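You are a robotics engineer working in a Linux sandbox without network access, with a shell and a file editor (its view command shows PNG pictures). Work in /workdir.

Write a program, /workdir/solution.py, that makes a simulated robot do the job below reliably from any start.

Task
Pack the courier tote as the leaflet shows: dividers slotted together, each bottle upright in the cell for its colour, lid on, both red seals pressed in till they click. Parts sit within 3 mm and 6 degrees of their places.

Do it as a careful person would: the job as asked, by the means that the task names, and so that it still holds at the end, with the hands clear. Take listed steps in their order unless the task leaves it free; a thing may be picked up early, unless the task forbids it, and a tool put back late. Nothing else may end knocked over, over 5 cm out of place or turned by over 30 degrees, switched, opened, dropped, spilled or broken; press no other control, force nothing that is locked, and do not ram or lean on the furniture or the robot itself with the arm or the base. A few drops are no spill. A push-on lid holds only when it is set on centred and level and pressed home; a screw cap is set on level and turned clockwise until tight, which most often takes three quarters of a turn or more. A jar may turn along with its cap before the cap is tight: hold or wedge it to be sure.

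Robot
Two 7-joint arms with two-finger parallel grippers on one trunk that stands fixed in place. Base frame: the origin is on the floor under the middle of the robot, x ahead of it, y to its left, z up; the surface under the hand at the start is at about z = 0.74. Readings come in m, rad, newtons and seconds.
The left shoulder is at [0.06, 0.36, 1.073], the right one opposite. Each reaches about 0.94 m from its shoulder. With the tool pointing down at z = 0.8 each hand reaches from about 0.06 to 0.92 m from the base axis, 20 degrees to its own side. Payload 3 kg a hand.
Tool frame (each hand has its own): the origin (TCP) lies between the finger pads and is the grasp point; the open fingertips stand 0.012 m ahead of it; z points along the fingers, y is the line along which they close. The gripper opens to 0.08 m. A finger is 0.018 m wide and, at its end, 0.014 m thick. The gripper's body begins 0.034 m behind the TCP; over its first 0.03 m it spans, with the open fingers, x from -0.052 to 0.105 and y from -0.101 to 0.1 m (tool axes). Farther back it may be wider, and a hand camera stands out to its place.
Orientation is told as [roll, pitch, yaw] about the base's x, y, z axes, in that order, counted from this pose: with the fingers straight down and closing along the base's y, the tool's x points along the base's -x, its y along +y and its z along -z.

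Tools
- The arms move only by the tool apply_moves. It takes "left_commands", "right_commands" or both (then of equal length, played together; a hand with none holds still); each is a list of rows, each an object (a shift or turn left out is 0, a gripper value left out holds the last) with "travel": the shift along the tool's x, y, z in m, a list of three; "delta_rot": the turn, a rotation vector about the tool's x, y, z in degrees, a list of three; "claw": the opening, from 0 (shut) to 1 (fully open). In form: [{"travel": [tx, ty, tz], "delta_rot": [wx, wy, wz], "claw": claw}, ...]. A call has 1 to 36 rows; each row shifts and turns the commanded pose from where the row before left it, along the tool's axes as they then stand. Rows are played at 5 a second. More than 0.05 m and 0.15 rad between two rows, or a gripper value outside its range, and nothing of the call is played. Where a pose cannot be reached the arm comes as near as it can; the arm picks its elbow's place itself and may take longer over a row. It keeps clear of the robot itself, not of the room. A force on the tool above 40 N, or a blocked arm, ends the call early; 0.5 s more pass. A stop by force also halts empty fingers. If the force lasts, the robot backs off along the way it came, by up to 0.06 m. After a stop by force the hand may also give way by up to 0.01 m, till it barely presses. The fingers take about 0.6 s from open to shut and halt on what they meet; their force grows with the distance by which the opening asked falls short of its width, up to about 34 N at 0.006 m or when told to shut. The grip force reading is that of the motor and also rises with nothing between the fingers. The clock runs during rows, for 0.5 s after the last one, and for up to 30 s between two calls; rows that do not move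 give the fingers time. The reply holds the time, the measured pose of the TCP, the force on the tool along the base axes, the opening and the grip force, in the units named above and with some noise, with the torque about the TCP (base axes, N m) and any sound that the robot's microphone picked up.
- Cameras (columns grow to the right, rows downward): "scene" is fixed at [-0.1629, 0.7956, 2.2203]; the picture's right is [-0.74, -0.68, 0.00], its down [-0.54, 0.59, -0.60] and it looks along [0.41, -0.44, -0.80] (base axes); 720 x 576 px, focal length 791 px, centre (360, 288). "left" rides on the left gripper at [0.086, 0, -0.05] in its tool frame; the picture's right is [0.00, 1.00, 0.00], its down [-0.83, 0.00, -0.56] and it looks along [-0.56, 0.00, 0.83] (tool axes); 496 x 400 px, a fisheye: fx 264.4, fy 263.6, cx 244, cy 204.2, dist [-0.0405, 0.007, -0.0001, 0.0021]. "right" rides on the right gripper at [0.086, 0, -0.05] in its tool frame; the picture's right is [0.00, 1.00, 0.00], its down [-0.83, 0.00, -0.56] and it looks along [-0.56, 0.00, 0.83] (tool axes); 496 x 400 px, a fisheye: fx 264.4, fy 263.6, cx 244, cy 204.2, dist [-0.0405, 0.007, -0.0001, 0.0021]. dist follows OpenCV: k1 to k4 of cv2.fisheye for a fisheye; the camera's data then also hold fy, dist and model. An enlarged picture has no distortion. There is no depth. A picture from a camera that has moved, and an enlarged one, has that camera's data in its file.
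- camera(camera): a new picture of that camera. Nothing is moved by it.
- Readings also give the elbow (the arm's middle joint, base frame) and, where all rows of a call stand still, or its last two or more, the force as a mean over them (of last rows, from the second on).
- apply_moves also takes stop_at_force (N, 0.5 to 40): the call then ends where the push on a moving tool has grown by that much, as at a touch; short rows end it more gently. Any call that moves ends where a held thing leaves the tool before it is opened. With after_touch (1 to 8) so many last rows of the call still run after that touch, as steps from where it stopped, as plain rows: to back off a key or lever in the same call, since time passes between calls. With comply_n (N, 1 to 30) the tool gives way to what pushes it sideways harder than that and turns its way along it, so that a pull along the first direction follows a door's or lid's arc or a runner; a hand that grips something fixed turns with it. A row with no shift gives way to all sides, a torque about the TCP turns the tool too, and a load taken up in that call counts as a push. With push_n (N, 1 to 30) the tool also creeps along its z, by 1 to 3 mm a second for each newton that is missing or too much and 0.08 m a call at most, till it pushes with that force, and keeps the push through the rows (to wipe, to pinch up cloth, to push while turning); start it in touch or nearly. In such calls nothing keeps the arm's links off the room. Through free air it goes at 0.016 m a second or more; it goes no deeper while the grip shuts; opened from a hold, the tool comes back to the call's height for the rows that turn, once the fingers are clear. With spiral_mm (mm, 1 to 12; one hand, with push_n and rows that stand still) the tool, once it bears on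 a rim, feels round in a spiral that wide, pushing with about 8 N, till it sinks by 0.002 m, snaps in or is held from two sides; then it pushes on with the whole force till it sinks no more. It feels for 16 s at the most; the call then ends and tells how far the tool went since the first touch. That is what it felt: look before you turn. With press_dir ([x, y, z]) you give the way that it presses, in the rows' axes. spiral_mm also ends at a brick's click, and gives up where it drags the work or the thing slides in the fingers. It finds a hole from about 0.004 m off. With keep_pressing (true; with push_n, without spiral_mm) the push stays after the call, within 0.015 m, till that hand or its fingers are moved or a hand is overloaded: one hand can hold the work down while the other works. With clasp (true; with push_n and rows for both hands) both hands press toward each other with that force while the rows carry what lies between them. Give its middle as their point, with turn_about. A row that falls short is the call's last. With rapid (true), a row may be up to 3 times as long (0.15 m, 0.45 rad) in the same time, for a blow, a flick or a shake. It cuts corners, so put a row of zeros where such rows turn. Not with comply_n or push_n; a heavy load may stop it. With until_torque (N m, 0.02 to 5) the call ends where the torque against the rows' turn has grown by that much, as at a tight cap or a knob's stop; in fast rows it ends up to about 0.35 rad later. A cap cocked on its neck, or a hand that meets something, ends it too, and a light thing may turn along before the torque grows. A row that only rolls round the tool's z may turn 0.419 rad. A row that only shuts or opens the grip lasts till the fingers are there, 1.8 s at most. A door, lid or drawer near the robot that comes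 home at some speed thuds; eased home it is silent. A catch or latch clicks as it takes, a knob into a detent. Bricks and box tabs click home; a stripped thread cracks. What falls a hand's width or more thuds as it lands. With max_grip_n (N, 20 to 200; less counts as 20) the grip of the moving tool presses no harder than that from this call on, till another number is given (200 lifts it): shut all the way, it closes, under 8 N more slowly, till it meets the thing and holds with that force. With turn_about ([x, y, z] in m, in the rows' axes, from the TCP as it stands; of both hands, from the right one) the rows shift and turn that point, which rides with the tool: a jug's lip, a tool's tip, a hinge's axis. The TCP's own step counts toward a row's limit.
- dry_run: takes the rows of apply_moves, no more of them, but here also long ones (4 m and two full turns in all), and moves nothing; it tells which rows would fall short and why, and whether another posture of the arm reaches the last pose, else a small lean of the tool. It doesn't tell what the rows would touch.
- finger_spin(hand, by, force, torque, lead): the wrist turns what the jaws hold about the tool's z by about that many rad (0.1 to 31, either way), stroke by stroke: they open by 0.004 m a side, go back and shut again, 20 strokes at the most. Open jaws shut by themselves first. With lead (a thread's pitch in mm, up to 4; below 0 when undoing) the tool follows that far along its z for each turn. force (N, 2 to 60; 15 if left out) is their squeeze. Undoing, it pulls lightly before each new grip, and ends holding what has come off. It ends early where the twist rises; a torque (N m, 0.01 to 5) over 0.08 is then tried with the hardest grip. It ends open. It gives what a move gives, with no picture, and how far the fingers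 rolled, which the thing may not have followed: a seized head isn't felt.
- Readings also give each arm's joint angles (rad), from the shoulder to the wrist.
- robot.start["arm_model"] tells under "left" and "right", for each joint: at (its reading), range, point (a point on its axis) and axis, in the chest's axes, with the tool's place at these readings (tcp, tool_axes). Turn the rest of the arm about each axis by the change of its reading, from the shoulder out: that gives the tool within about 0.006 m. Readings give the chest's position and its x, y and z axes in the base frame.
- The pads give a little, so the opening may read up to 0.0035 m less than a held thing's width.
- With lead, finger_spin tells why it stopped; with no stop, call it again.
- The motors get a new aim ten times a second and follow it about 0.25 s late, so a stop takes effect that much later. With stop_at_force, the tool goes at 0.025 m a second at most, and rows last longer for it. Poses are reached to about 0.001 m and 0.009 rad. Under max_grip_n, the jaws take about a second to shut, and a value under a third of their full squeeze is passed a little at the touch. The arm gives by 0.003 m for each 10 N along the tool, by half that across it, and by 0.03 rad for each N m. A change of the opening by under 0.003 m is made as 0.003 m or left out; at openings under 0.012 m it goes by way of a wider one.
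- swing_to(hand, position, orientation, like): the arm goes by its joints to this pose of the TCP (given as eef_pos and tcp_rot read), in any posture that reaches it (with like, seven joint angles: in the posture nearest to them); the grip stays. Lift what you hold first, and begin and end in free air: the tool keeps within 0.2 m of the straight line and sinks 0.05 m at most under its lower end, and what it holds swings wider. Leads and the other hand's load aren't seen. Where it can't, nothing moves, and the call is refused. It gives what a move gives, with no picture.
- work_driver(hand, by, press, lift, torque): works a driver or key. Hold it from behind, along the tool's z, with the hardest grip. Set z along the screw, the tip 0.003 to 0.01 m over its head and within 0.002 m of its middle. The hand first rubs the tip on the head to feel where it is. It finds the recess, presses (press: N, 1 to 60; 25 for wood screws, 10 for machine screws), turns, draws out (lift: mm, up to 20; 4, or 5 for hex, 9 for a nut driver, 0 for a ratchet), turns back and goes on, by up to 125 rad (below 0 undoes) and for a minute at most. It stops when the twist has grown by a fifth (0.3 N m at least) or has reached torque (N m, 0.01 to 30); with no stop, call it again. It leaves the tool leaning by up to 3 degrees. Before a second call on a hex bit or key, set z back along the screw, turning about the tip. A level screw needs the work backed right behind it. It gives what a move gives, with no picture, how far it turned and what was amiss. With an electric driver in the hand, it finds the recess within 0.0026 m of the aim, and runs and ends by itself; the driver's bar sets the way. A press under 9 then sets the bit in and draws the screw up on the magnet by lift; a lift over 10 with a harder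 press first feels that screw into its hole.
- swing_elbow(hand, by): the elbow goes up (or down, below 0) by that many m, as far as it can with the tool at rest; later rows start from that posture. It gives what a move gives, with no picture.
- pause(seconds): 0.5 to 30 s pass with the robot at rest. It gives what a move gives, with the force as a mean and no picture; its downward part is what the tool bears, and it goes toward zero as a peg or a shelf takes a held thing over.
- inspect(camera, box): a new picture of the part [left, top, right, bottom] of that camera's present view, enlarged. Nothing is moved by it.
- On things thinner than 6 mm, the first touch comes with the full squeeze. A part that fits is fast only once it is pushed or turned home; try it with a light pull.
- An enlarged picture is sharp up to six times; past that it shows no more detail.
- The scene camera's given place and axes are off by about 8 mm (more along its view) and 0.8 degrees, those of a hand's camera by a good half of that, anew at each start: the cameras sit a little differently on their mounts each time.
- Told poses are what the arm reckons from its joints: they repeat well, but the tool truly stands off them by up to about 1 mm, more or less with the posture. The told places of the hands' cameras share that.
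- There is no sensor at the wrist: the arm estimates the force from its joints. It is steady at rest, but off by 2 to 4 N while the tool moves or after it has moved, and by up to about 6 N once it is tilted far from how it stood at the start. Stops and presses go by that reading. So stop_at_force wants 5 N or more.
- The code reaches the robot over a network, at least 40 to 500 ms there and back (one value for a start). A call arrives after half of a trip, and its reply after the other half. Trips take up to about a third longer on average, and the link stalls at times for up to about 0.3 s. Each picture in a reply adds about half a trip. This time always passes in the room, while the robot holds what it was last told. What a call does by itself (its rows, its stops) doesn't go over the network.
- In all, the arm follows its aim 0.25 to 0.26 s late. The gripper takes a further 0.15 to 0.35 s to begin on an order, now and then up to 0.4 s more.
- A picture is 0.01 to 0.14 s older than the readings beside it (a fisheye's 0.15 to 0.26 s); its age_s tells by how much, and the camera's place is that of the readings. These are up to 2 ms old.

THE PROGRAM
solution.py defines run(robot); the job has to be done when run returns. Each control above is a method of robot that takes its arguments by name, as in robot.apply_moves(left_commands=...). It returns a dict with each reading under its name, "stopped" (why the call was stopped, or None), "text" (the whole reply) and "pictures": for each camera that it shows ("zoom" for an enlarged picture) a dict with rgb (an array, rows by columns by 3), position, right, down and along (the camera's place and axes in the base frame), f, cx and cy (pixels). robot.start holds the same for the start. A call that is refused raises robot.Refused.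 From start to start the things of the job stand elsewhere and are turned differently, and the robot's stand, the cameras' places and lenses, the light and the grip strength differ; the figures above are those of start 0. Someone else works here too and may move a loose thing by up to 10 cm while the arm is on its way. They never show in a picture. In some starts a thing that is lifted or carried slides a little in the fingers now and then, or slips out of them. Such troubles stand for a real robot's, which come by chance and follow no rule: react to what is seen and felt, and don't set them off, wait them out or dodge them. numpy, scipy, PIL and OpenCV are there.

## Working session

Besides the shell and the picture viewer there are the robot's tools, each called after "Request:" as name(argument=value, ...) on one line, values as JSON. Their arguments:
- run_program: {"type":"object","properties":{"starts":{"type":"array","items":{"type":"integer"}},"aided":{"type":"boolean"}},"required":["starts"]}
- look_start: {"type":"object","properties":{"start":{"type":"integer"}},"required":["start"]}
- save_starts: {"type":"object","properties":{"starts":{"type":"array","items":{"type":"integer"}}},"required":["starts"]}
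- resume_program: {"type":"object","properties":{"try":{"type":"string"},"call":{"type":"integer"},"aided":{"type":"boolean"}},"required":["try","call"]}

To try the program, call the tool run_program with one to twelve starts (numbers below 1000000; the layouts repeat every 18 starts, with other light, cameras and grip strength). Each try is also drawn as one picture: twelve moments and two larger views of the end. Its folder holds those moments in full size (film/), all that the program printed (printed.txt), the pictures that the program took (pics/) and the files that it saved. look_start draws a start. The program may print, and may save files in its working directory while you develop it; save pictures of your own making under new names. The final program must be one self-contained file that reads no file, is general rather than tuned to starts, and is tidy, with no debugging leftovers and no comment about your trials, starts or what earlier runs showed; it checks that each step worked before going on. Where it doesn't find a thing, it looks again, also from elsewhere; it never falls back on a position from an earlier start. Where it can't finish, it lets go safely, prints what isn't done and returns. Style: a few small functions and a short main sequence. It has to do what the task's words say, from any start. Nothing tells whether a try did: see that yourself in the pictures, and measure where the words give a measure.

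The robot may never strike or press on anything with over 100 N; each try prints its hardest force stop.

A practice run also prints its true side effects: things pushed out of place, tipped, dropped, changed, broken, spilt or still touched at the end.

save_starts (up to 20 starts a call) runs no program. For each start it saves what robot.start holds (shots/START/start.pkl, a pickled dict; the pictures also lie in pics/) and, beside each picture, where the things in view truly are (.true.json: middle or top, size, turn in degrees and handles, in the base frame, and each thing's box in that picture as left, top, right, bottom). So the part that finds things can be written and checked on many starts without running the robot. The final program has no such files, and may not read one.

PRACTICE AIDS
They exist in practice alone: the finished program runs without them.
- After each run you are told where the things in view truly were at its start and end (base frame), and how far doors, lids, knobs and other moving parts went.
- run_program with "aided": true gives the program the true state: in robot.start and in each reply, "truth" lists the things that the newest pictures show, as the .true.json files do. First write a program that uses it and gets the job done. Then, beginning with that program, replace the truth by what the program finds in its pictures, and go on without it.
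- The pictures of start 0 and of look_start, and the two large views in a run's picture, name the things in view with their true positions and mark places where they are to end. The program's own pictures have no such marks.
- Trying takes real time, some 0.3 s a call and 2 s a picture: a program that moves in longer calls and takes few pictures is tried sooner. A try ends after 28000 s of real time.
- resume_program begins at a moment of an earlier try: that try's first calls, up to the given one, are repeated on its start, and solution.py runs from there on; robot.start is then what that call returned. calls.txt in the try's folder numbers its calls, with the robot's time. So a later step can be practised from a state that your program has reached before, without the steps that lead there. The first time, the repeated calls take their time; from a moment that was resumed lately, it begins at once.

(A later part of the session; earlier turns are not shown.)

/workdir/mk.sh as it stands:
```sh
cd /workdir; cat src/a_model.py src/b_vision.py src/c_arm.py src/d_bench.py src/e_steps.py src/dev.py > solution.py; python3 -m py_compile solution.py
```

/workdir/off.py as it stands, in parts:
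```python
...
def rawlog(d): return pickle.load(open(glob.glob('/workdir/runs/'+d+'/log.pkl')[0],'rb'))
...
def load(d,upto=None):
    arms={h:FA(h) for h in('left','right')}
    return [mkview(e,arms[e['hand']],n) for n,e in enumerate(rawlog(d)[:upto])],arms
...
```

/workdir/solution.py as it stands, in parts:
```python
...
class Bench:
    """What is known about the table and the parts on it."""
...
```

Request:
run_program(starts=[104,105,106,107,108,109,110,111,112,113,114,115])

```text
start 104: the program ran to its end; ended at 975 s after 561 calls; force stops 0; side effects: none; picture: runs/028_start104/film.png
truly, at the start (base frame, m): courier tote middle [0.701, 0.059, 0.789], turned -96.0 degrees; long divider middle [0.774, 0.319, 0.775], turned -109.0 degrees; short divider middle [0.649, 0.362, 0.775], turned -109.0 degrees; short divider middle [0.691, 0.348, 0.775], turned -109.0 degrees; short divider middle [0.733, 0.334, 0.775], turned -109.0 degrees; green bottle middle [0.71, -0.15, 0.783], turned 26.0 degrees; green bottle middle [0.793, -0.326, 0.783], turned 92.0 degrees; orange bottle middle [0.528, -0.245, 0.783], turned 146.0 degrees; orange bottle middle [0.57, -0.025, 0.783], turned 140.0 degrees; purple bottle middle [0.79, -0.132, 0.783], turned -24.0 degrees; purple bottle middle [0.795, -0.227, 0.783], turned -175.0 degrees; pink bottle middle [0.631, -0.13, 0.783], turned -79.0 degrees; pink bottle middle [0.607, -0.229, 0.783], turned -171.0 degrees; tote lid middle [0.853, 0.053, 0.753], turned -96.0 degrees; red seal middle [0.853, 0.292, 0.748], turned -132.0 degrees; red seal middle [0.6, 0.141, 0.748], turned 85.0 degrees
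truly, at the end (base frame, m): courier tote middle [0.706, 0.061, 0.789], turned -96.0 degrees; long divider middle [0.706, 0.061, 0.774], turned -96.0 degrees; short divider middle [0.711, 0.11, 0.774], turned -6.0 degrees; short divider middle [0.705, 0.061, 0.774], turned -6.0 degrees; short divider middle [0.701, 0.011, 0.774], turned -6.0 degrees; green bottle middle [0.69, 0.138, 0.787], turned 170.0 degrees; green bottle middle [0.723, -0.017, 0.787], turned -138.0 degrees; orange bottle middle [0.684, 0.088, 0.787], turned -70.0 degrees; orange bottle middle [0.729, 0.034, 0.787], turned -91.0 degrees; purple bottle middle [0.733, 0.081, 0.787], turned -29.0 degrees; purple bottle middle [0.678, 0.04, 0.787], turned -166.0 degrees; pink bottle middle [0.739, 0.133, 0.787], turned -70.0 degrees; pink bottle middle [0.673, -0.011, 0.787], turned -132.0 degrees; tote lid middle [0.706, 0.061, 0.845], turned -96.0 degrees; red seal middle [0.694, -0.052, 0.839], turned -142.0 degrees; red seal middle [0.717, 0.173, 0.839], turned 110.0 degrees
The tote is packed and sealed.

start 105: the program ran to its end; ended at 968 s after 594 calls; force stops 0; side effects: none; picture: runs/028_start105/film.png
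truly, at the start (base frame, m): courier tote middle [0.63, 0.055, 0.789], turned -91.0 degrees; long divider middle [0.712, 0.389, 0.775], turned -82.0 degrees; short divider middle [0.582, 0.372, 0.775], turned -82.0 degrees; short divider middle [0.625, 0.377, 0.775], turned -82.0 degrees; short divider middle [0.669, 0.383, 0.775], turned -82.0 degrees; green bottle middle [0.735, -0.09, 0.783], turned -79.0 degrees; green bottle middle [0.488, -0.207, 0.783], turned -136.0 degrees; orange bottle middle [0.415, -0.069, 0.783], turned -135.0 degrees; orange bottle middle [0.506, 0.125, 0.783], turned -169.0 degrees; purple bottle middle [0.611, -0.213, 0.783], turned -153.0 degrees; purple bottle middle [0.7, -0.181, 0.783], turned -116.0 degrees; pink bottle middle [0.67, -0.292, 0.783], turned -32.0 degrees; pink bottle middle [0.578, -0.31, 0.783], turned 34.0 degrees; tote lid middle [0.753, 0.107, 0.753], turned -89.0 degrees; red seal middle [0.45, 0.174, 0.748], turned -35.0 degrees; red seal middle [0.474, 0.076, 0.748], turned 4.0 degrees
truly, at the end (base frame, m): courier tote middle [0.627, 0.053, 0.789], turned -91.0 degrees; tote lid middle [0.628, 0.052, 0.845], turned 89.0 degrees; red seal middle [0.629, 0.166, 0.839], turned 84.0 degrees; red seal middle [0.626, -0.06, 0.839], turned -35.0 degrees; scanner battery middle [0.46, 0.75, 0.746], turned -87.0 degrees; scanner battery middle [0.548, 0.75, 0.746], turned -90.0 degrees; guide spool middle [0.56, -0.76, 0.766], turned -90.0 degrees; unwinder base middle [0.61, -0.6, 0.795], turned -90.0 degrees; green bush middle [0.55, -0.44, 0.746], turned -90.0 degrees; scanner battery middle [0.65, 0.785, 0.746], turned -91.0 degrees; narrow label roll middle [0.67, -0.78, 0.76], turned -90.0 degrees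; grey platter middle [0.66, -0.41, 0.754], turned -90.0 degrees; slotted block middle [0.65, 0.361, 0.753], turned -82.0 degrees; red brake ring middle [0.73, -0.65, 0.745], turned -90.0 degrees
Starting this step over: the seal is not where it was.
The tote is packed and sealed.

start 106: the program ran to its end; ended at 1349 s after 893 calls; force stops 0; side effects: none; picture: runs/028_start106/film.png
truly, at the start (base frame, m): courier tote middle [0.611, 0.151, 0.789], turned -97.0 degrees; long divider middle [0.713, 0.423, 0.775], turned -79.0 degrees; short divider middle [0.584, 0.398, 0.775], turned -79.0 degrees; short divider middle [0.627, 0.406, 0.775], turned -79.0 degrees; short divider middle [0.67, 0.415, 0.775], turned -79.0 degrees; green bottle middle [0.659, -0.067, 0.783], turned 100.0 degrees; green bottle middle [0.649, -0.141, 0.783], turned -47.0 degrees; orange bottle middle [0.794, -0.142, 0.783], turned 96.0 degrees; orange bottle middle [0.432, 0.172, 0.783], turned -93.0 degrees; purple bottle middle [0.491, 0.139, 0.783], turned 170.0 degrees; purple bottle middle [0.522, -0.116, 0.783], turned -53.0 degrees; pink bottle middle [0.485, 0.047, 0.783], turned -124.0 degrees; pink bottle middle [0.542, -0.2, 0.783], turned -162.0 degrees; tote lid middle [0.755, 0.12, 0.753], turned -90.0 degrees; red seal middle [0.755, 0.381, 0.748], turned -5.0 degrees; red seal middle [0.828, 0.159, 0.748], turned 97.0 degrees
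truly, at the end (base frame, m): courier tote middle [0.612, 0.153, 0.789], turned -97.0 degrees; tote lid middle [0.612, 0.152, 0.845], turned 83.0 degrees; red seal middle [0.599, 0.04, 0.839], turned -156.0 degrees; red seal middle [0.626, 0.265, 0.839], turned -54.0 degrees; guide spool middle [0.56, -0.71, 0.766], turned -90.0 degrees; unwinder base middle [0.61, -0.55, 0.795], turned -90.0 degrees; green bush middle [0.55, -0.39, 0.746], turned -90.0 degrees; narrow label roll middle [0.67, -0.73, 0.76], turned -90.0 degrees; slotted block middle [0.652, 0.391, 0.753], turned -79.0 degrees; red brake ring middle [0.73, -0.6, 0.745], turned -90.0 degrees; scanner battery middle [0.65, 0.835, 0.746], turned -91.0 degrees
Starting this step over: the seal is not where it was.
Starting this step over: the seal is not where it was.
Starting this step over: the seal has turned in the fingers.
Starting this step over: the seal did not go in.
The tote is packed and sealed.

start 107: the program ran to its end; ended at 3219 s after 1456 calls; force stops 2, the hardest at 40 N; side effects: none; picture: runs/028_start107/film.png
truly, at the start (base frame, m): courier tote middle [0.577, -0.025, 0.789], turned 177.0 degrees; long divider middle [0.744, 0.337, 0.775], turned -89.0 degrees; short divider middle [0.612, 0.335, 0.775], turned -89.0 degrees; short divider middle [0.656, 0.336, 0.775], turned -89.0 degrees; short divider middle [0.7, 0.336, 0.775], turned -89.0 degrees; green bottle middle [0.767, -0.221, 0.783], turned -57.0 degrees; green bottle middle [0.863, -0.273, 0.783], turned -18.0 degrees; orange bottle middle [0.621, -0.313, 0.783], turned 165.0 degrees; orange bottle middle [0.698, 0.196, 0.783], turned 7.0 degrees; purple bottle middle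 [0.837, -0.138, 0.783], turned 155.0 degrees; purple bottle middle [0.685, 0.097, 0.783], turned 78.0 degrees; pink bottle middle [0.611, -0.156, 0.783], turned 33.0 degrees; pink bottle middle [0.709, -0.31, 0.783], turned 10.0 degrees; tote lid middle [0.849, 0.029, 0.753], turned -87.0 degrees; red seal middle [0.537, 0.184, 0.748], turned 87.0 degrees; red seal middle [0.814, 0.37, 0.748], turned -45.0 degrees
truly, at the end (base frame, m): courier tote middle [0.592, -0.034, 0.789], turned 178.0 degrees; long divider middle [0.592, -0.034, 0.774], turned -2.0 degrees; short divider middle [0.542, -0.032, 0.774], turned -92.0 degrees; short divider middle [0.592, -0.034, 0.774], turned -92.0 degrees; short divider middle [0.641, -0.035, 0.774], turned -92.0 degrees; green bottle middle [0.668, -0.011, 0.787], turned -14.0 degrees; green bottle middle [0.516, -0.055, 0.787], turned -140.0 degrees; orange bottle middle [0.567, -0.057, 0.787], turned -107.0 degrees; orange bottle middle [0.618, -0.009, 0.787], turned -85.0 degrees; purple bottle middle [0.616, -0.059, 0.787], turned -131.0 degrees; purple bottle middle [0.569, -0.008, 0.787], turned 106.0 degrees; pink bottle middle [0.52, -0.005, 0.787], turned 136.0 degrees; pink bottle middle [0.664, -0.061, 0.787], turned 143.0 degrees; tote lid middle [0.592, -0.033, 0.845], turned 178.0 degrees; red seal middle [0.705, -0.037, 0.839], turned -52.0 degrees; red seal middle [0.479, -0.03, 0.839], turned 56.0 degrees
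Starting this step over: the pink bottle does not stay in the middle of its cell.
Starting this step over: the pink bottle does not stay in the middle of its cell.
Starting this step over: the pink bottle does not stay in the middle of its cell.
Starting this step over: the pink bottle does not stay in the middle of its cell.
Starting this step over: the pink bottle does not stay in the middle of its cell.
Starting this step over: the pink bottle does not stay in the middle of its cell.
Starting this step over: the pink bottle does not stay in the middle of its cell.
Starting this step over: the pink bottle does not stay in the middle of its cell.
Starting this step over: the pink bottle does not stay in the middle of its cell.
Starting this step over: the pink bottle does not stay in the middle of its cell.
Starting this step over: the lid is not where it was.
The tote is packed and sealed.

start 108: the program ran to its end; ended at 991 s after 544 calls; force stops 0; side effects: none; picture: runs/028_start108/film.png
truly, at the start (base frame, m): courier tote middle [0.504, 0.058, 0.789], turned 124.0 degrees; long divider middle [0.7, 0.357, 0.775], turned -91.0 degrees; short divider middle [0.568, 0.359, 0.775], turned -91.0 degrees; short divider middle [0.612, 0.359, 0.775], turned -91.0 degrees; short divider middle [0.656, 0.358, 0.775], turned -91.0 degrees; green bottle middle [0.761, -0.162, 0.783], turned -43.0 degrees; green bottle middle [0.687, -0.119, 0.783], turned 79.0 degrees; orange bottle middle [0.46, -0.136, 0.783], turned 110.0 degrees; orange bottle middle [0.611, -0.15, 0.783], turned 118.0 degrees; purple bottle middle [0.537, -0.293, 0.783], turned 177.0 degrees; purple bottle middle [0.681, -0.051, 0.783], turned 117.0 degrees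; pink bottle middle [0.645, -0.224, 0.783], turned 145.0 degrees; pink bottle middle [0.538, -0.195, 0.783], turned 147.0 degrees; tote lid middle [0.755, 0.12, 0.753], turned -90.0 degrees; red seal middle [0.742, 0.415, 0.748], turned -89.0 degrees; red seal middle [0.482, 0.365, 0.748], turned 134.0 degrees
truly, at the end (base frame, m): courier tote middle [0.504, 0.056, 0.789], turned 125.0 degrees; long divider middle [0.504, 0.055, 0.774], turned -55.0 degrees; short divider middle [0.476, 0.096, 0.774], turned -145.0 degrees; short divider middle [0.504, 0.056, 0.774], turned -145.0 degrees; short divider middle [0.533, 0.015, 0.774], turned -145.0 degrees; green bottle middle [0.442, 0.103, 0.787], turned 111.0 degrees; green bottle middle [0.569, 0.008, 0.787], turned -126.0 degrees; orange bottle middle [0.54, 0.049, 0.787], turned 114.0 degrees; orange bottle middle [0.47, 0.061, 0.787], turned 138.0 degrees; purple bottle middle [0.497, 0.022, 0.787], turned -147.0 degrees; purple bottle middle [0.511, 0.09, 0.787], turned 106.0 degrees; pink bottle middle [0.526, -0.02, 0.787], turned -131.0 degrees; pink bottle middle [0.483, 0.131, 0.787], turned -164.0 degrees; tote lid middle [0.505, 0.055, 0.845], turned -55.0 degrees; red seal middle [0.569, -0.037, 0.839], turned 27.0 degrees; red seal middle [0.439, 0.148, 0.839], turned 163.0 degrees
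The tote is packed and sealed.

start 109: the program ran to its end; ended at 1016 s after 667 calls; force stops 0; side effects: none; picture: runs/028_start109/film.png
truly, at the start (base frame, m): courier tote middle [0.608, -0.04, 0.789], turned 103.0 degrees; long divider middle [0.583, 0.222, 0.775], turned -105.0 degrees; short divider middle [0.455, 0.256, 0.775], turned -105.0 degrees; short divider middle [0.498, 0.245, 0.775], turned -105.0 degrees; short divider middle [0.54, 0.233, 0.775], turned -105.0 degrees; green bottle middle [0.817, -0.341, 0.783], turned 121.0 degrees; green bottle middle [0.783, -0.243, 0.783], turned 61.0 degrees; orange bottle middle [0.518, -0.376, 0.783], turned -9.0 degrees; orange bottle middle [0.602, -0.232, 0.783], turned 149.0 degrees; purple bottle middle [0.417, -0.283, 0.783], turned 61.0 degrees; purple bottle middle [0.439, 0.022, 0.783], turned 94.0 degrees; pink bottle middle [0.697, -0.253, 0.783], turned -97.0 degrees; pink bottle middle [0.349, -0.083, 0.783], turned -97.0 degrees; tote lid middle [0.755, -0.03, 0.753], turned -90.0 degrees; red seal middle [0.714, 0.333, 0.748], turned 172.0 degrees; red seal middle [0.745, 0.159, 0.748], turned -84.0 degrees
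truly, at the end (base frame, m): courier tote middle [0.61, -0.043, 0.789], turned 104.0 degrees; long divider middle [0.609, -0.043, 0.774], turned -77.0 degrees; short divider middle [0.598, 0.006, 0.774], turned -167.0 degrees; short divider middle [0.609, -0.043, 0.774], turned -167.0 degrees; short divider middle [0.621, -0.091, 0.774], turned -167.0 degrees; green bottle middle [0.568, 0.023, 0.787], turned -90.0 degrees; green bottle middle [0.651, -0.11, 0.787], turned -117.0 degrees; orange bottle middle [0.579, -0.025, 0.787], turned 5.0 degrees; orange bottle middle [0.641, -0.061, 0.787], turned 163.0 degrees; purple bottle middle [0.592, -0.073, 0.787], turned 75.0 degrees; purple bottle middle [0.629, -0.012, 0.787], turned 62.0 degrees; pink bottle middle [0.616, 0.036, 0.787], turned -38.0 degrees; pink bottle middle [0.603, -0.121, 0.787], turned -70.0 degrees; tote lid middle [0.61, -0.044, 0.845], turned 104.0 degrees; red seal middle [0.583, 0.067, 0.839], turned 61.0 degrees; red seal middle [0.636, -0.153, 0.839], turned -179.0 degrees
Starting this step over: the part slipped out of the fingers.
Starting this step over: the part slipped out of the fingers.
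The tote is packed and sealed.

start 110: the program ran to its end; ended at 1029 s after 610 calls; force stops 0; side effects: none; picture: runs/028_start110/film.png
truly, at the start (base frame, m): courier tote middle [0.686, 0.076, 0.789], turned 89.0 degrees; long divider middle [0.75, 0.402, 0.775], turned -105.0 degrees; short divider middle [0.622, 0.437, 0.775], turned -105.0 degrees; short divider middle [0.665, 0.425, 0.775], turned -105.0 degrees; short divider middle [0.707, 0.414, 0.775], turned -105.0 degrees; green bottle middle [0.521, 0.029, 0.783], turned -79.0 degrees; green bottle middle [0.648, -0.16, 0.783], turned -69.0 degrees; orange bottle middle [0.548, 0.113, 0.783], turned -112.0 degrees; orange bottle middle [0.662, 0.258, 0.783], turned -56.0 degrees; purple bottle middle [0.83, -0.122, 0.783], turned 3.0 degrees; purple bottle middle [0.813, -0.207, 0.783], turned 17.0 degrees; pink bottle middle [0.471, -0.111, 0.783], turned -18.0 degrees; pink bottle middle [0.562, -0.042, 0.783], turned -151.0 degrees; tote lid middle [0.853, 0.101, 0.753], turned -74.0 degrees; red seal middle [0.87, 0.481, 0.748], turned 29.0 degrees; red seal middle [0.886, 0.323, 0.748], turned 88.0 degrees
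truly, at the end (base frame, m): courier tote middle [0.69, 0.078, 0.789], turned 90.0 degrees; long divider middle [0.69, 0.077, 0.774], turned -90.0 degrees; short divider middle [0.69, 0.127, 0.774], turned 0.0 degrees; short divider middle [0.69, 0.078, 0.774], turned 0.0 degrees; short divider middle [0.69, 0.028, 0.774], turned 0.0 degrees; green bottle middle [0.715, 0.004, 0.787], turned 11.0 degrees; green bottle middle [0.665, 0.151, 0.787], turned 36.0 degrees; orange bottle middle [0.665, 0.102, 0.787], turned 8.0 degrees; orange bottle middle [0.715, 0.053, 0.787], turned 33.0 degrees; purple bottle middle [0.664, 0.052, 0.787], turned -10.0 degrees; purple bottle middle [0.714, 0.103, 0.787], turned 32.0 degrees; pink bottle middle [0.664, 0.003, 0.787], turned -2.0 degrees; pink bottle middle [0.715, 0.153, 0.787], turned -151.0 degrees; tote lid middle [0.69, 0.078, 0.845], turned 90.0 degrees; red seal middle [0.69, 0.191, 0.839], turned 107.0 degrees; red seal middle [0.69, -0.035, 0.839], turned -140.0 degrees
Starting this step over: the part slipped out of the fingers.
The tote is packed and sealed.

start 111: the program ran to its end; ended at 848 s after 525 calls; force stops 0; side effects: none; picture: runs/028_start111/film.png
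truly, at the start (base frame, m): courier tote middle [0.694, 0.048, 0.789], turned -85.0 degrees; long divider middle [0.843, 0.35, 0.775], turned -61.0 degrees; short divider middle [0.727, 0.287, 0.775], turned -61.0 degrees; short divider middle [0.766, 0.308, 0.775], turned -61.0 degrees; short divider middle [0.804, 0.329, 0.775], turned -61.0 degrees; green bottle middle [0.574, -0.318, 0.783], turned -1.0 degrees; green bottle middle [0.791, -0.333, 0.783], turned -24.0 degrees; orange bottle middle [0.722, -0.24, 0.783], turned 141.0 degrees; orange bottle middle [0.482, -0.041, 0.783], turned -158.0 degrees; purple bottle middle [0.721, -0.141, 0.783], turned 87.0 degrees; purple bottle middle [0.661, -0.31, 0.783], turned -51.0 degrees; pink bottle middle [0.564, -0.392, 0.783], turned 126.0 degrees; pink bottle middle [0.588, -0.092, 0.783], turned 61.0 degrees; tote lid middle [0.857, 0.033, 0.753], turned -90.0 degrees; red seal middle [0.554, 0.177, 0.748], turned 131.0 degrees; red seal middle [0.539, 0.087, 0.748], turned 75.0 degrees
truly, at the end (base frame, m): courier tote middle [0.695, 0.05, 0.789], turned -85.0 degrees; long divider middle [0.696, 0.05, 0.774], turned -85.0 degrees; short divider middle [0.692, 0.099, 0.774], turned 5.0 degrees; short divider middle [0.696, 0.05, 0.774], turned 5.0 degrees; short divider middle [0.7, 0.0, 0.774], turned 5.0 degrees; green bottle middle [0.726, -0.022, 0.787], turned 139.0 degrees; green bottle middle [0.664, 0.123, 0.787], turned 117.0 degrees; orange bottle middle [0.669, 0.073, 0.787], turned 161.0 degrees; orange bottle middle [0.724, 0.027, 0.787], turned -34.0 degrees; purple bottle middle [0.718, 0.077, 0.787], turned 92.0 degrees; purple bottle middle [0.673, 0.024, 0.787], turned -31.0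 degrees; pink bottle middle [0.677, -0.027, 0.787], turned 176.0 degrees; pink bottle middle [0.714, 0.126, 0.787], turned 66.0 degrees; tote lid middle [0.696, 0.049, 0.845], turned -85.0 degrees; red seal middle [0.686, 0.162, 0.839], turned 173.0 degrees; red seal middle [0.705, -0.063, 0.839], turned -70.0 degrees
The tote is packed and sealed.

start 112: the program ran to its end; ended at 1563 s after 1015 calls; force stops 0; side effects: none; picture: runs/028_start112/film.png
truly, at the start (base frame, m): courier tote middle [0.535, -0.002, 0.789], turned 69.0 degrees; long divider middle [0.741, 0.245, 0.775], turned -90.0 degrees; short divider middle [0.609, 0.245, 0.775], turned -90.0 degrees; short divider middle [0.653, 0.245, 0.775], turned -90.0 degrees; short divider middle [0.697, 0.245, 0.775], turned -90.0 degrees; green bottle middle [0.722, -0.17, 0.783], turned -106.0 degrees; green bottle middle [0.787, -0.333, 0.783], turned 65.0 degrees; orange bottle middle [0.553, -0.352, 0.783], turned -172.0 degrees; orange bottle middle [0.775, -0.266, 0.783], turned -120.0 degrees; purple bottle middle [0.546, -0.445, 0.783], turned -22.0 degrees; purple bottle middle [0.594, -0.274, 0.783], turned -172.0 degrees; pink bottle middle [0.674, -0.399, 0.783], turned -44.0 degrees; pink bottle middle [0.603, -0.189, 0.783], turned -82.0 degrees; tote lid middle [0.826, -0.03, 0.753], turned -87.0 degrees; red seal middle [0.676, 0.346, 0.748], turned -40.0 degrees; red seal middle [0.68, -0.052, 0.748], turned 5.0 degrees
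truly, at the end (base frame, m): courier tote middle [0.538, -0.002, 0.789], turned 68.0 degrees; tote lid middle [0.539, -0.002, 0.845], turned 68.0 degrees; red seal middle [0.497, -0.107, 0.839], turned -86.0 degrees; red seal middle [0.58, 0.103, 0.839], turned -41.0 degrees; scanner battery middle [0.51, 0.65, 0.746], turned -87.0 degrees; green bush middle [0.6, -0.54, 0.746], turned -90.0 degrees; scanner battery middle [0.598, 0.65, 0.746], turned -90.0 degrees; unwinder base middle [0.66, -0.7, 0.795], turned -90.0 degrees; guide spool middle [0.61, -0.86, 0.766], turned -90.0 degrees; scanner battery middle [0.7, 0.685, 0.746], turned -91.0 degrees; grey platter middle [0.71, -0.51, 0.754], turned -90.0 degrees
Starting this step over: the part slipped out of the fingers.
Starting this step over: the part slipped out of the fingers.
Starting this step over: the part slipped out of the fingers.
Starting this step over: the part slipped out of the fingers.
Starting this step over: the seal is not where it was.
Starting this step over: the part slipped out of the fingers.
Starting this step over: the seal is not where it was.
The tote is packed and sealed.

start 113: the program ran to its end; ended at 1187 s after 752 calls; force stops 0; side effects: none; picture: runs/028_start113/film.png
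truly, at the start (base frame, m): courier tote middle [0.575, 0.177, 0.789], turned -12.0 degrees; long divider middle [0.806, 0.413, 0.775], turned -90.0 degrees; short divider middle [0.674, 0.414, 0.775], turned -90.0 degrees; short divider middle [0.718, 0.414, 0.775], turned -90.0 degrees; short divider middle [0.762, 0.413, 0.775], turned -90.0 degrees; green bottle middle [0.661, -0.094, 0.783], turned 116.0 degrees; green bottle middle [0.433, -0.201, 0.783], turned -169.0 degrees; orange bottle middle [0.608, -0.023, 0.783], turned 132.0 degrees; orange bottle middle [0.641, -0.187, 0.783], turned -169.0 degrees; purple bottle middle [0.835, -0.224, 0.783], turned 123.0 degrees; purple bottle middle [0.582, -0.234, 0.783], turned 93.0 degrees; pink bottle middle [0.454, -0.017, 0.783], turned -151.0 degrees; pink bottle middle [0.756, -0.14, 0.783], turned -62.0 degrees; tote lid middle [0.783, 0.078, 0.753], turned -93.0 degrees; red seal middle [0.517, 0.331, 0.748], turned 24.0 degrees; red seal middle [0.517, 0.474, 0.748], turned 65.0 degrees
truly, at the end (base frame, m): courier tote middle [0.579, 0.175, 0.789], turned -11.0 degrees; long divider middle [0.579, 0.175, 0.774], turned -11.0 degrees; short divider middle [0.53, 0.184, 0.774], turned -101.0 degrees; short divider middle [0.578, 0.174, 0.774], turned -101.0 degrees; short divider middle [0.628, 0.165, 0.774], turned -101.0 degrees; green bottle middle [0.502, 0.165, 0.787], turned -1.0 degrees; green bottle middle [0.657, 0.184, 0.787], turned -167.0 degrees; orange bottle middle [0.609, 0.193, 0.787], turned 166.0 degrees; orange bottle middle [0.549, 0.155, 0.787], turned 9.0 degrees; purple bottle middle [0.6, 0.145, 0.787], turned -173.0 degrees; purple bottle middle [0.56, 0.204,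 0.787], turned 177.0 degrees; pink bottle middle [0.511, 0.214, 0.787], turned -72.0 degrees; pink bottle middle [0.647, 0.135, 0.787], turned 48.0 degrees; tote lid middle [0.579, 0.174, 0.845], turned -11.0 degrees; red seal middle [0.468, 0.197, 0.839], turned 61.0 degrees; red seal middle [0.69, 0.152, 0.839], turned 64.0 degrees
Starting this step over: the part slipped out of the fingers.
Starting this step over: the part slipped out of the fingers.
Starting this step over: the part slipped out of the fingers.
The tote is packed and sealed.

start 114: the program ran to its end; ended at 1060 s after 607 calls; force stops 0; side effects: none; picture: runs/028_start114/film.png
truly, at the start (base frame, m): courier tote middle [0.572, 0.037, 0.789], turned -89.0 degrees; long divider middle [0.741, 0.295, 0.775], turned -90.0 degrees; short divider middle [0.609, 0.295, 0.775], turned -90.0 degrees; short divider middle [0.653, 0.295, 0.775], turned -90.0 degrees; short divider middle [0.697, 0.295, 0.775], turned -90.0 degrees; green bottle middle [0.676, -0.179, 0.783], turned 113.0 degrees; green bottle middle [0.801, -0.319, 0.783], turned 128.0 degrees; orange bottle middle [0.678, -0.268, 0.783], turned -176.0 degrees; orange bottle middle [0.69, 0.039, 0.783], turned 91.0 degrees; purple bottle middle [0.45, -0.257, 0.783], turned 5.0 degrees; purple bottle middle [0.802, -0.184, 0.783], turned -74.0 degrees; pink bottle middle [0.599, -0.362, 0.783], turned -10.0 degrees; pink bottle middle [0.689, 0.11, 0.783], turned 177.0 degrees; tote lid middle [0.805, 0.02, 0.753], turned -90.0 degrees; red seal middle [0.479, 0.231, 0.748], turned -56.0 degrees; red seal middle [0.548, 0.303, 0.748], turned -128.0 degrees
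truly, at the end (base frame, m): courier tote middle [0.574, 0.038, 0.789], turned -89.0 degrees; tote lid middle [0.573, 0.038, 0.845], turned -89.0 degrees; red seal middle [0.571, 0.151, 0.839], turned 93.0 degrees; red seal middle [0.576, -0.075, 0.839], turned -27.0 degrees; scanner battery middle [0.51, 0.7, 0.746], turned -87.0 degrees; green bush middle [0.6, -0.49, 0.746], turned -90.0 degrees; scanner battery middle [0.598, 0.7, 0.746], turned -90.0 degrees; unwinder base middle [0.66, -0.65, 0.795], turned -90.0 degrees; guide spool middle [0.61, -0.81, 0.766], turned -90.0 degrees; scanner battery middle [0.7, 0.735, 0.746], turned -91.0 degrees; grey platter middle [0.71, -0.46, 0.754], turned -90.0 degrees
Starting this step over: the seal is not where it was.
The tote is packed and sealed.

start 115: the program ran to its end; ended at 1247 s after 759 calls; force stops 0; side effects: none; picture: runs/028_start115/film.png
truly, at the start (base frame, m): courier tote middle [0.628, 0.002, 0.789], turned -86.0 degrees; long divider middle [0.675, 0.276, 0.775], turned -89.0 degrees; short divider middle [0.543, 0.273, 0.775], turned -89.0 degrees; short divider middle [0.587, 0.274, 0.775], turned -89.0 degrees; short divider middle [0.631, 0.275, 0.775], turned -89.0 degrees; green bottle middle [0.512, -0.15, 0.783], turned 91.0 degrees; green bottle middle [0.425, -0.113, 0.783], turned -95.0 degrees; orange bottle middle [0.678, -0.222, 0.783], turned -83.0 degrees; orange bottle middle [0.442, 0.018, 0.783], turned 90.0 degrees; purple bottle middle [0.603, -0.35, 0.783], turned 177.0 degrees; purple bottle middle [0.504, -0.433, 0.783], turned -103.0 degrees; pink bottle middle [0.453, -0.289, 0.783], turned -106.0 degrees; pink bottle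 middle [0.531, 0.018, 0.783], turned 3.0 degrees; tote lid middle [0.755, 0.02, 0.753], turned -90.0 degrees; red seal middle [0.757, 0.257, 0.748], turned 134.0 degrees; red seal middle [0.444, 0.158, 0.748], turned -140.0 degrees
truly, at the end (base frame, m): courier tote middle [0.628, 0.001, 0.789], turned -86.0 degrees; long divider middle [0.628, 0.0, 0.774], turned -86.0 degrees; short divider middle [0.624, 0.05, 0.774], turned 4.0 degrees; short divider middle [0.628, 0.0, 0.774], turned 4.0 degrees; short divider middle [0.631, -0.049, 0.774], turned 4.0 degrees; green bottle middle [0.658, -0.072, 0.787], turned -145.0 degrees; green bottle middle [0.597, 0.073, 0.787], turned -91.0 degrees; orange bottle middle [0.654, -0.022, 0.787], turned -63.0 degrees; orange bottle middle [0.602, 0.025, 0.787], turned 79.0 degrees; purple bottle middle [0.651, 0.027, 0.787], turned -164.0 degrees; purple bottle middle [0.605, -0.026, 0.787], turned -84.0 degrees; pink bottle middle [0.608, -0.077, 0.787], turned -176.0 degrees; pink bottle middle [0.647, 0.077, 0.787], turned 23.0 degrees; tote lid middle [0.628, 0.0, 0.845], turned 94.0 degrees; red seal middle [0.636, -0.112, 0.839], turned -46.0 degrees; red seal middle [0.62, 0.113, 0.839], turned 63.0 degrees
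Starting this step over: the part slipped out of the fingers.
Starting this step over: the part slipped out of the fingers.
Starting this step over: the part slipped out of the fingers.
The tote is packed and sealed.
```

```bash
cd /workdir && ls runs/028_start107 runs/028_start107/film && ls runs/028_start107/pics | wc -l && head -c 1500 runs/028_start107/calls.txt; echo; grep -n -i "force\b.*above\|blocked\|40 N" runs/028_start107/calls.txt | head; cmp solution.py /tmp/final_028.py && echo same
```

```text
runs/028_start107:
calls.txt
film
film.png
pics
printed.txt
solution.py

runs/028_start107/film:
00_0s.png
01_68s.png
02_123s.png
03_254s.png
04_498s.png
05_820s.png
06_1021s.png
07_1399s.png
08_1966s.png
09_2550s.png
10_2825s.png
11_3219s.png
830
1 3.2 s apply_moves
2 4.8 s apply_moves
3 6.3 s pause
4 6.8 s camera
5 9.5 s apply_moves
6 11.1 s pause
7 11.6 s camera
8 12.3 s inspect
9 15.7 s apply_moves
10 17.3 s pause
11 17.9 s camera
12 18.6 s inspect
13 22.9 s apply_moves
14 25.7 s apply_moves
15 27.3 s pause
16 27.8 s camera
17 28.5 s inspect
18 29.2 s inspect
19 31.9 s apply_moves
20 33.4 s pause
21 33.8 s camera
22 34.6 s inspect
23 37.6 s apply_moves
24 39.1 s pause
25 39.5 s camera
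26 40.3 s inspect
27 41.0 s inspect
28 46.3 s apply_moves
29 50.5 s apply_moves
30 52.0 s pause
31 52.5 s inspect
32 55.6 s apply_moves
33 57.3 s pause
34 57.8 s inspect
35 60.9 s apply_moves
36 62.5 s pause
37 63.0 s inspect
38 66.2 s apply_moves
39 67.7 s pause
40 68.2 s inspect
41 72.2 s apply_moves
42 73.8 s pause
43 74.2 s inspect
44 78.3 s apply_moves
45 82.6 s apply_moves
46 84.2 s pause
47 84.8 s inspect
48 88.0 s apply_moves
49 89.6 s pause
50 90.1 s inspect
51 93.3 s apply_moves
52 94.8 s pause
53 95.4 s inspect
54 98.6 s apply_moves
55 100.1 s pause
56 100.6 s inspect
57 104.6 s apply_moves
58 106.1 s pause
59 106.7 s inspect
60 115.9 s dry_run
61 118.7 s apply_moves
62 120.2 s pause
63 120.7 s inspect
64 122.5 s apply_moves
65 125.3 s apply_moves
66 127.6 s apply_moves
67 129.2 s apply_moves
68 130.8 s apply_moves
69 132.7 s apply_moves
70 134.4 s apply_moves
71 138.1 s apply_moves
72 139.7 s pause
73 140.1 s inspect
74 142.8 s apply_moves
75 144.7 s apply_moves
76 146.6 s apply_moves
77 150.0 s apply_moves
78 152.3 s appl
same
```

View /workdir/runs/028_start107/film.png

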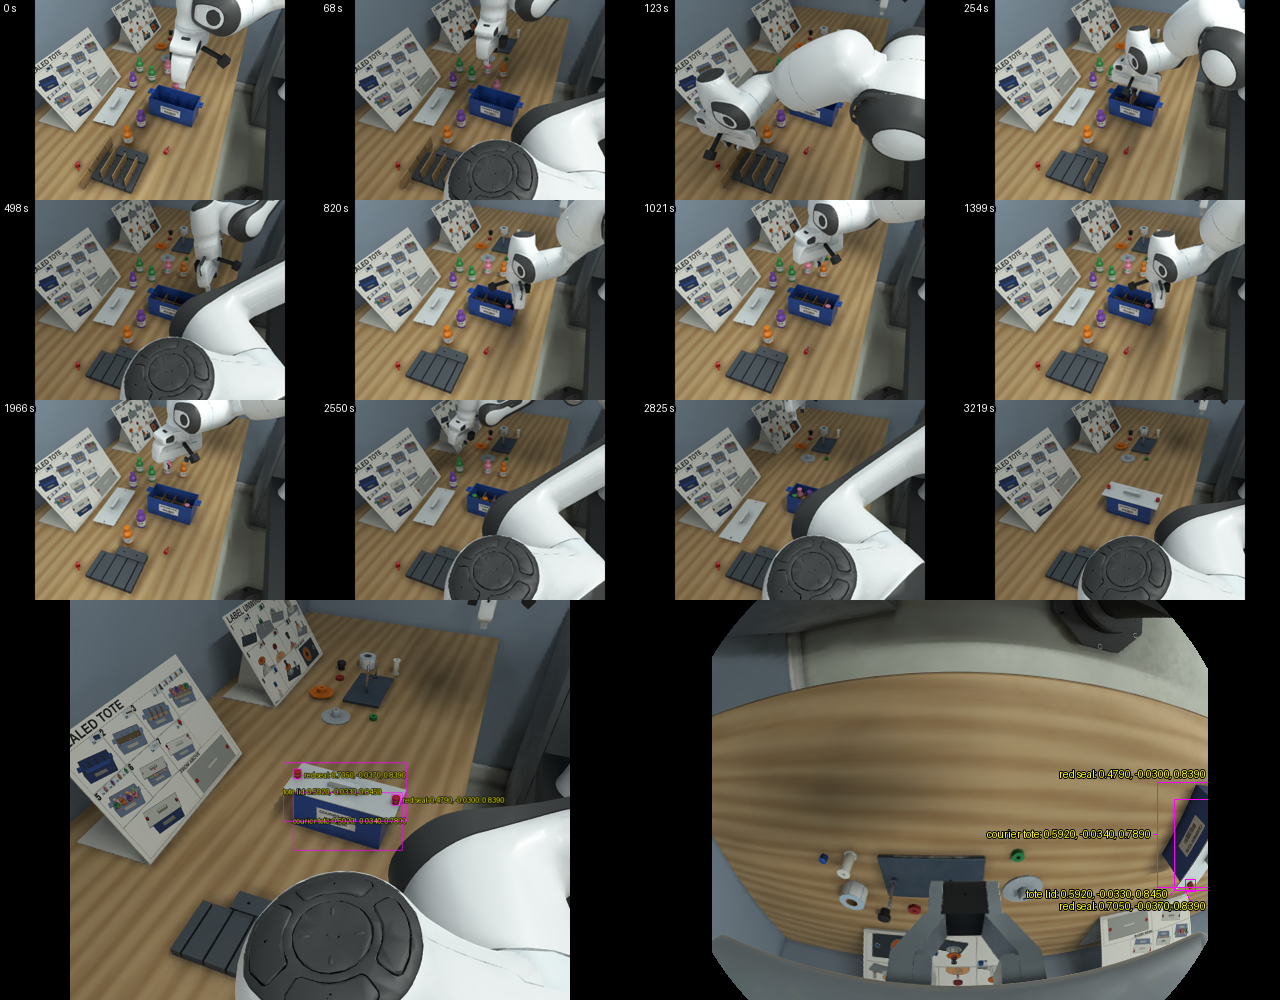

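```bash
cd /workdir && sh mk.sh && cat >> solution.py <<'E'
_st=steps
def steps(): return list(_st())[:5]
_nf=Bench.note_failure
def _stop(b):
    _nf(b); _S['f']=_S.get('f',0)+1
    if _S['f']>=2: raise SystemExit
Bench.note_failure=_stop
_run2=run
def run(robot):
    with suppress(SystemExit): _run2(robot)
E
```

```text
(no output)
```

Request:
run_program(starts=[107], aided=true)

```text
start 107: the program ran to its end; ended at 402 s after 202 calls; force stops 0; side effects: none; picture: runs/029_start107/film.png
truly, at the start (base frame, m): courier tote middle [0.577, -0.025, 0.789], turned 177.0 degrees; long divider middle [0.744, 0.337, 0.775], turned -89.0 degrees; short divider middle [0.612, 0.335, 0.775], turned -89.0 degrees; short divider middle [0.656, 0.336, 0.775], turned -89.0 degrees; short divider middle [0.7, 0.336, 0.775], turned -89.0 degrees; green bottle middle [0.767, -0.221, 0.783], turned -57.0 degrees; green bottle middle [0.863, -0.273, 0.783], turned -18.0 degrees; orange bottle middle [0.621, -0.313, 0.783], turned 165.0 degrees; orange bottle middle [0.698, 0.196, 0.783], turned 7.0 degrees; purple bottle middle [0.837, -0.138, 0.783], turned 155.0 degrees; purple bottle middle [0.685, 0.097, 0.783], turned 78.0 degrees; pink bottle middle [0.611, -0.156, 0.783], turned 33.0 degrees; pink bottle middle [0.709, -0.31, 0.783], turned 10.0 degrees; tote lid middle [0.849, 0.029, 0.753], turned -87.0 degrees; red seal middle [0.537, 0.184, 0.748], turned 87.0 degrees; red seal middle [0.814, 0.37, 0.748], turned -45.0 degrees
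truly, at the end (base frame, m): courier tote middle [0.58, -0.024, 0.789], turned 177.0 degrees; long divider middle [0.58, -0.024, 0.774], turned -3.0 degrees; short divider middle [0.53, -0.022, 0.774], turned -93.0 degrees; short divider middle [0.58, -0.024, 0.774], turned -93.0 degrees; short divider middle [0.63, -0.027, 0.774], turned -93.0 degrees; green bottle middle [0.767, -0.221, 0.783], turned -57.0 degrees; green bottle middle [0.863, -0.273, 0.783], turned -18.0 degrees; orange bottle middle [0.621, -0.313, 0.783], turned 165.0 degrees; orange bottle middle [0.698, 0.196, 0.783], turned 7.0 degrees; purple bottle middle [0.837, -0.138, 0.783], turned 155.0 degrees; purple bottle middle [0.685, 0.097, 0.783], turned 78.0 degrees; pink bottle middle [0.508, 0.004, 0.787], turned 135.0 degrees; pink bottle middle [0.709, -0.31, 0.783], turned 10.0 degrees; tote lid middle [0.849, 0.029, 0.753], turned -87.0 degrees; red seal middle [0.537, 0.184, 0.748], turned 87.0 degrees; red seal middle [0.814, 0.37, 0.748], turned -45.0 degrees
The tote is packed and sealed.
sim 402 s, cpu 14 s, 202 calls, 45 views
```

```bash
cd /workdir && python3 mkfinal.py >/dev/null; awk '/pack_bottle/{f=1} f' runs/029_start107/trace.txt | cut -c1-230; python3 - <<'E'
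from off import *
L=rawlog('029_start107')
print({e['hand']:np.round(e['mount']*1000,1).tolist() for e in L})
E
ls runs/028_start107/pics | sed -n 100,130p; cat runs/028_start107/pics/$(ls runs/028_start107/pics | grep json | sed -n 60p)
```

```text
 340.5 ===== call 171 pack_bottle ()
 340.5 cell pink [ 0.075 -0.025]
 340.5 plan left pink bottle score 3.16 [606.1, -157.7, 829.0] y-150.0 p0.0 r0.0 -> [509.8, 1.6, 833.0] y-47.9 p0.0 r0.0
 348.3 joints left [0.4, 0.9, 0.6, 1.2, -0.5, 1.2, -1.6]
 349.9 measure #39 pink bottle [611.5, -154.9, 740.0] yaw 0.00 moved [1.1, 0.3, 0.0] 0.00 seen 1.00 TRUE pink bottle [611.0, -156.0, 783.0] yaw 33.0 tilt 0 z [0.74, 0.827]
 356.8 measure #40 pink bottle [611.2, -155.1, 740.0] yaw 0.00 moved [-0.3, -0.1, 0.0] 0.00 seen 0.97 TRUE pink bottle [611.0, -156.0, 783.0] yaw 33.0 tilt 0 z [0.74, 0.827]
 364.4 gripped #41 [607.2, -157.0, 828.9] y-150.5 p0.2 r0.2 w 20.4 expect [611.1, -154.9, 803.5] top 827.0 TRUE pink bottle [610.0, -156.0, 784.0] yaw 33.0 tilt 0 z [0.74, 0.827]
 373.0 joints left [0.3, 0.2, 0.4, 2.1, -0.1, 0.8, -0.1]
 374.6 measure #42 tote [580.3, -23.7, 740.0] yaw 177.21 moved [0.2, -0.3, 0.0] 0.10 seen 0.95 TRUE courier tote [580.0, -25.0, 789.0] yaw 177.0 tilt 0 z [0.74, 0.838]
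 374.6 brought #43 [509.5, 1.5, 948.5] y-47.5 p0.6 r0.0 w 20.4 expect [506.3, 5.0, 923.1] top 946.7 TRUE pink bottle [507.0, 4.0, 903.0] yaw 136.0 tilt 0 z [0.859, 0.947]
 389.2 lowered off [0.1, -0.1, 0.0] [-0.34, 0.12, -0.11] F [-0.9, 1.5, 4.2]
 395.8 joints left [0.3, 0.3, 0.3, 1.8, -0.1, 1.0, 0.1]
 397.4 measure #44 tote [580.5, -22.9, 740.0] yaw 176.90 moved [0.2, 0.8, 0.0] -0.30 seen 1.00 TRUE courier tote [580.0, -24.0, 789.0] yaw 177.0 tilt 0 z [0.74, 0.838]
 397.4 measure #44 pink bottle [507.9, 5.2, 744.0] yaw -48.10 moved [1.0, -1.0, 0.0] 0.00 seen 1.00 TRUE pink bottle [508.0, 4.0, 787.0] yaw 135.0 tilt 0 z [0.744, 0.831]
 397.4 off_centre [-1.  1.  0.]
{'right': [0.0, 0.0, 0.0, 0.0, 0.0, 0.0], 'left': [0.9, 3.2, -3.9, -1.0, 2.6, 0.7]}
1062_zoom.png
1068_left.json
1068_left.png
1071_left.json
1071_left.png
1074_left.json
1074_left.png
1077_left.json
1077_left.png
1080_left.json
1080_left.png
1081_zoom.json
1081_zoom.png
1084_zoom.json
1084_zoom.png
1087_zoom.json
1087_zoom.png
1093_zoom.json
1093_zoom.png
1099_zoom.json
1099_zoom.png
1103_zoom.json
1103_zoom.png
1107_zoom.json
1107_zoom.png
1115_zoom.json
1115_zoom.png
1127_zoom.json
1127_zoom.png
1131_zoom.json
1131_zoom.png
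{"position": [0.5102, 0.0263, 1.0636], "right": [0.597, 0.8022, -0.0003], "down": [0.6636, -0.4937, 0.562], "along": [0.4508, -0.3358, -0.8271], "f": 401.9, "cx": 270.8, "cy": 395.0, "age_s": 0.225}
```

```bash
cd /workdir && sed -n 168,330p runs/028_start107/calls.txt | awk '{printf "%s:%s:%s ",$1,$2,substr($4,1,3)}'; echo; python3 - <<'E'
import glob,json,cv2,numpy as np,os
fs=sorted(glob.glob('runs/028_start107/pics/*.png'),key=lambda f:int(os.path.basename(f).split('_')[0]))
fs=[f for f in fs if 170<=int(os.path.basename(f).split('_')[0])<=300][:16]
ims=[]
for f in fs:
    im=cv2.imread(f); j=json.load(open(f[:-3]+'json')); s=min(340/im.shape[1],300/im.shape[0]); im=cv2.resize(np.uint8(255*(im/255)**0.8),None,fx=s,fy=s,interpolation=cv2.INTER_AREA)
    im=cv2.copyMakeBorder(im,0,300-im.shape[0],0,340-im.shape[1],0); cv2.putText(im,os.path.basename(f)[:-4],(3,14),0,0.5,(0,255,255)); ims.append(im); print(os.path.basename(f),j['position'],j['along'])
while len(ims)%4: ims.append(ims[0]*0)
cv2.imwrite('v/a.png',np.vstack([np.hstack(ims[k:k+4]) for k in range(0,len(ims),4)]))
E
```

```text
168:348.9:app 169:350.5:app 170:352.0:app 171:353.9:app 172:355.7:app 173:359.7:app 174:361.3:pau 175:361.8:ins 176:363.8:app 177:366.6:app 178:369.5:app 179:371.3:app 180:372.8:app 181:375.0:app 182:377.1:app 183:379.3:app 184:381.4:app 185:382.9:pau 186:383.4:ins 187:389.4:app 188:390.9:app 189:393.3:app 190:398.2:app 191:399.8:pau 192:400.2:ins 193:406.0:app 194:407.2:app 195:409.4:app 196:414.3:app 197:415.9:pau 198:416.5:ins 199:422.4:app 200:423.5:app 201:425.9:app 202:430.8:app 203:432.4:pau 204:432.9:ins 205:438.6:app 206:439.9:app 207:442.1:app 208:447.0:app 209:448.6:pau 210:449.2:ins 211:455.3:app 212:456.5:app 213:458.6:app 214:464.5:app 215:467.2:app 216:468.8:pau 217:469.3:cam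 218:472.1:app 219:473.8:pau 220:474.2:cam 221:474.9:ins 222:478.2:app 223:479.7:pau 224:480.2:cam 225:480.9:ins 226:483.1:app 227:484.6:pau 228:485.0:cam 229:485.8:ins 230:486.5:ins 231:490.2:app 232:491.9:pau 233:492.3:cam 234:493.1:ins 235:496.8:app 236:498.4:pau 237:498.9:cam 238:504.9:app 239:506.4:pau 240:506.8:cam 241:507.6:ins 242:513.5:app 243:519.6:swi 244:522.5:app 245:524.3:app 246:525.9:pau 247:526.5:cam 248:527.2:ins 249:529.8:app 250:531.4:pau 251:531.8:cam 252:534.6:app 253:536.2:pau 254:536.7:cam 255:537.6:ins 256:539.5:app 257:541.0:pau 258:541.5:cam 259:545.3:app 260:546.9:pau 261:547.3:cam 262:577.1:app 263:578.9:pau 264:579.3:ins 265:581.0:app 266:582.7:pau 267:583.1:ins 268:588.9:app 269:590.6:app 270:592.9:app 271:597.9:app 272:599.5:pau 273:599.9:ins 274:605.7:app 275:607.0:app 276:609.3:app 277:614.3:app 278:615.8:pau 279:616.3:ins 280:622.2:app 281:623.4:app 282:625.8:app 283:630.8:app 284:632.4:pau 285:632.8:ins 286:638.7:app 287:639.8:app 288:642.0:app 289:647.0:app 290:648.5:pau 291:648.9:ins 292:654.8:app 293:656.0:app 294:658.2:app 295:664.2:app 296:670.3:swi 297:673.2:app 298:674.7:pau 299:675.3:cam 300:678.1:app 301:679.7:pau 302:680.2:cam 303:680.9:ins 304:684.3:app 305:685.8:pau 306:686.3:cam 307:687.0:ins 308:687.6:ins 309:689.5:app 310:691.1:pau 311:691.5:cam 312:692.2:ins 313:692.9:ins 314:698.1:app 315:699.6:pau 316:700.1:cam 317:700.9:ins 318:701.6:ins 319:705.4:app 320:706.9:pau 321:707.4:cam 322:713.4:app 323:715.0:pau 324:715.5:cam 325:716.3:ins 326:717.0:ins 327:723.6:app 328:726.5:app 329:728.3:app 330:729.9:pau 
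171_zoom.png [0.6788, 0.4082, 0.9692] [0.0065, -0.5667, -0.8239]
183_zoom.png [0.5354, 0.065, 0.9938] [-0.0265, -0.5647, -0.8249]
200_zoom.png [0.6734, -0.1174, 0.9914] [-0.4827, -0.2846, -0.8283]
204_zoom.png [0.6824, -0.1143, 0.908] [-0.4848, -0.2782, -0.8293]
213_zoom.png [0.4531, 0.0653, 0.9973] [0.3758, -0.4205, -0.8258]
225_zoom.png [0.4988, 0.0371, 1.0629] [0.4552, -0.3338, -0.8254]
232_zoom.png [0.4999, 0.037, 1.0628] [0.4521, -0.3322, -0.8278]
238_zoom.png [0.5002, 0.0358, 1.0634] [0.4504, -0.3353, -0.8274]
245_zoom.png [0.501, 0.0349, 1.0632] [0.4484, -0.3355, -0.8285]
252_zoom.png [0.501, 0.0372, 1.0629] [0.4467, -0.3346, -0.8298]
259_right.png [0.4191, -0.2991, 1.14] [0.4139, 0.0025, -0.9103]
263_right.png [0.6801, -0.2997, 1.1394] [0.411, -0.0032, -0.9116]
264_zoom.png [0.6801, -0.2997, 1.1393] [0.411, -0.0032, -0.9117]
267_right.png [0.4191, -0.0205, 1.1398] [0.4093, 0.0039, -0.9124]
268_zoom.png [0.4191, -0.0205, 1.1398] [0.4093, 0.0038, -0.9124]
271_right.png [0.529, -0.0242, 1.0993] [0.5658, -0.0003, -0.8246]
```

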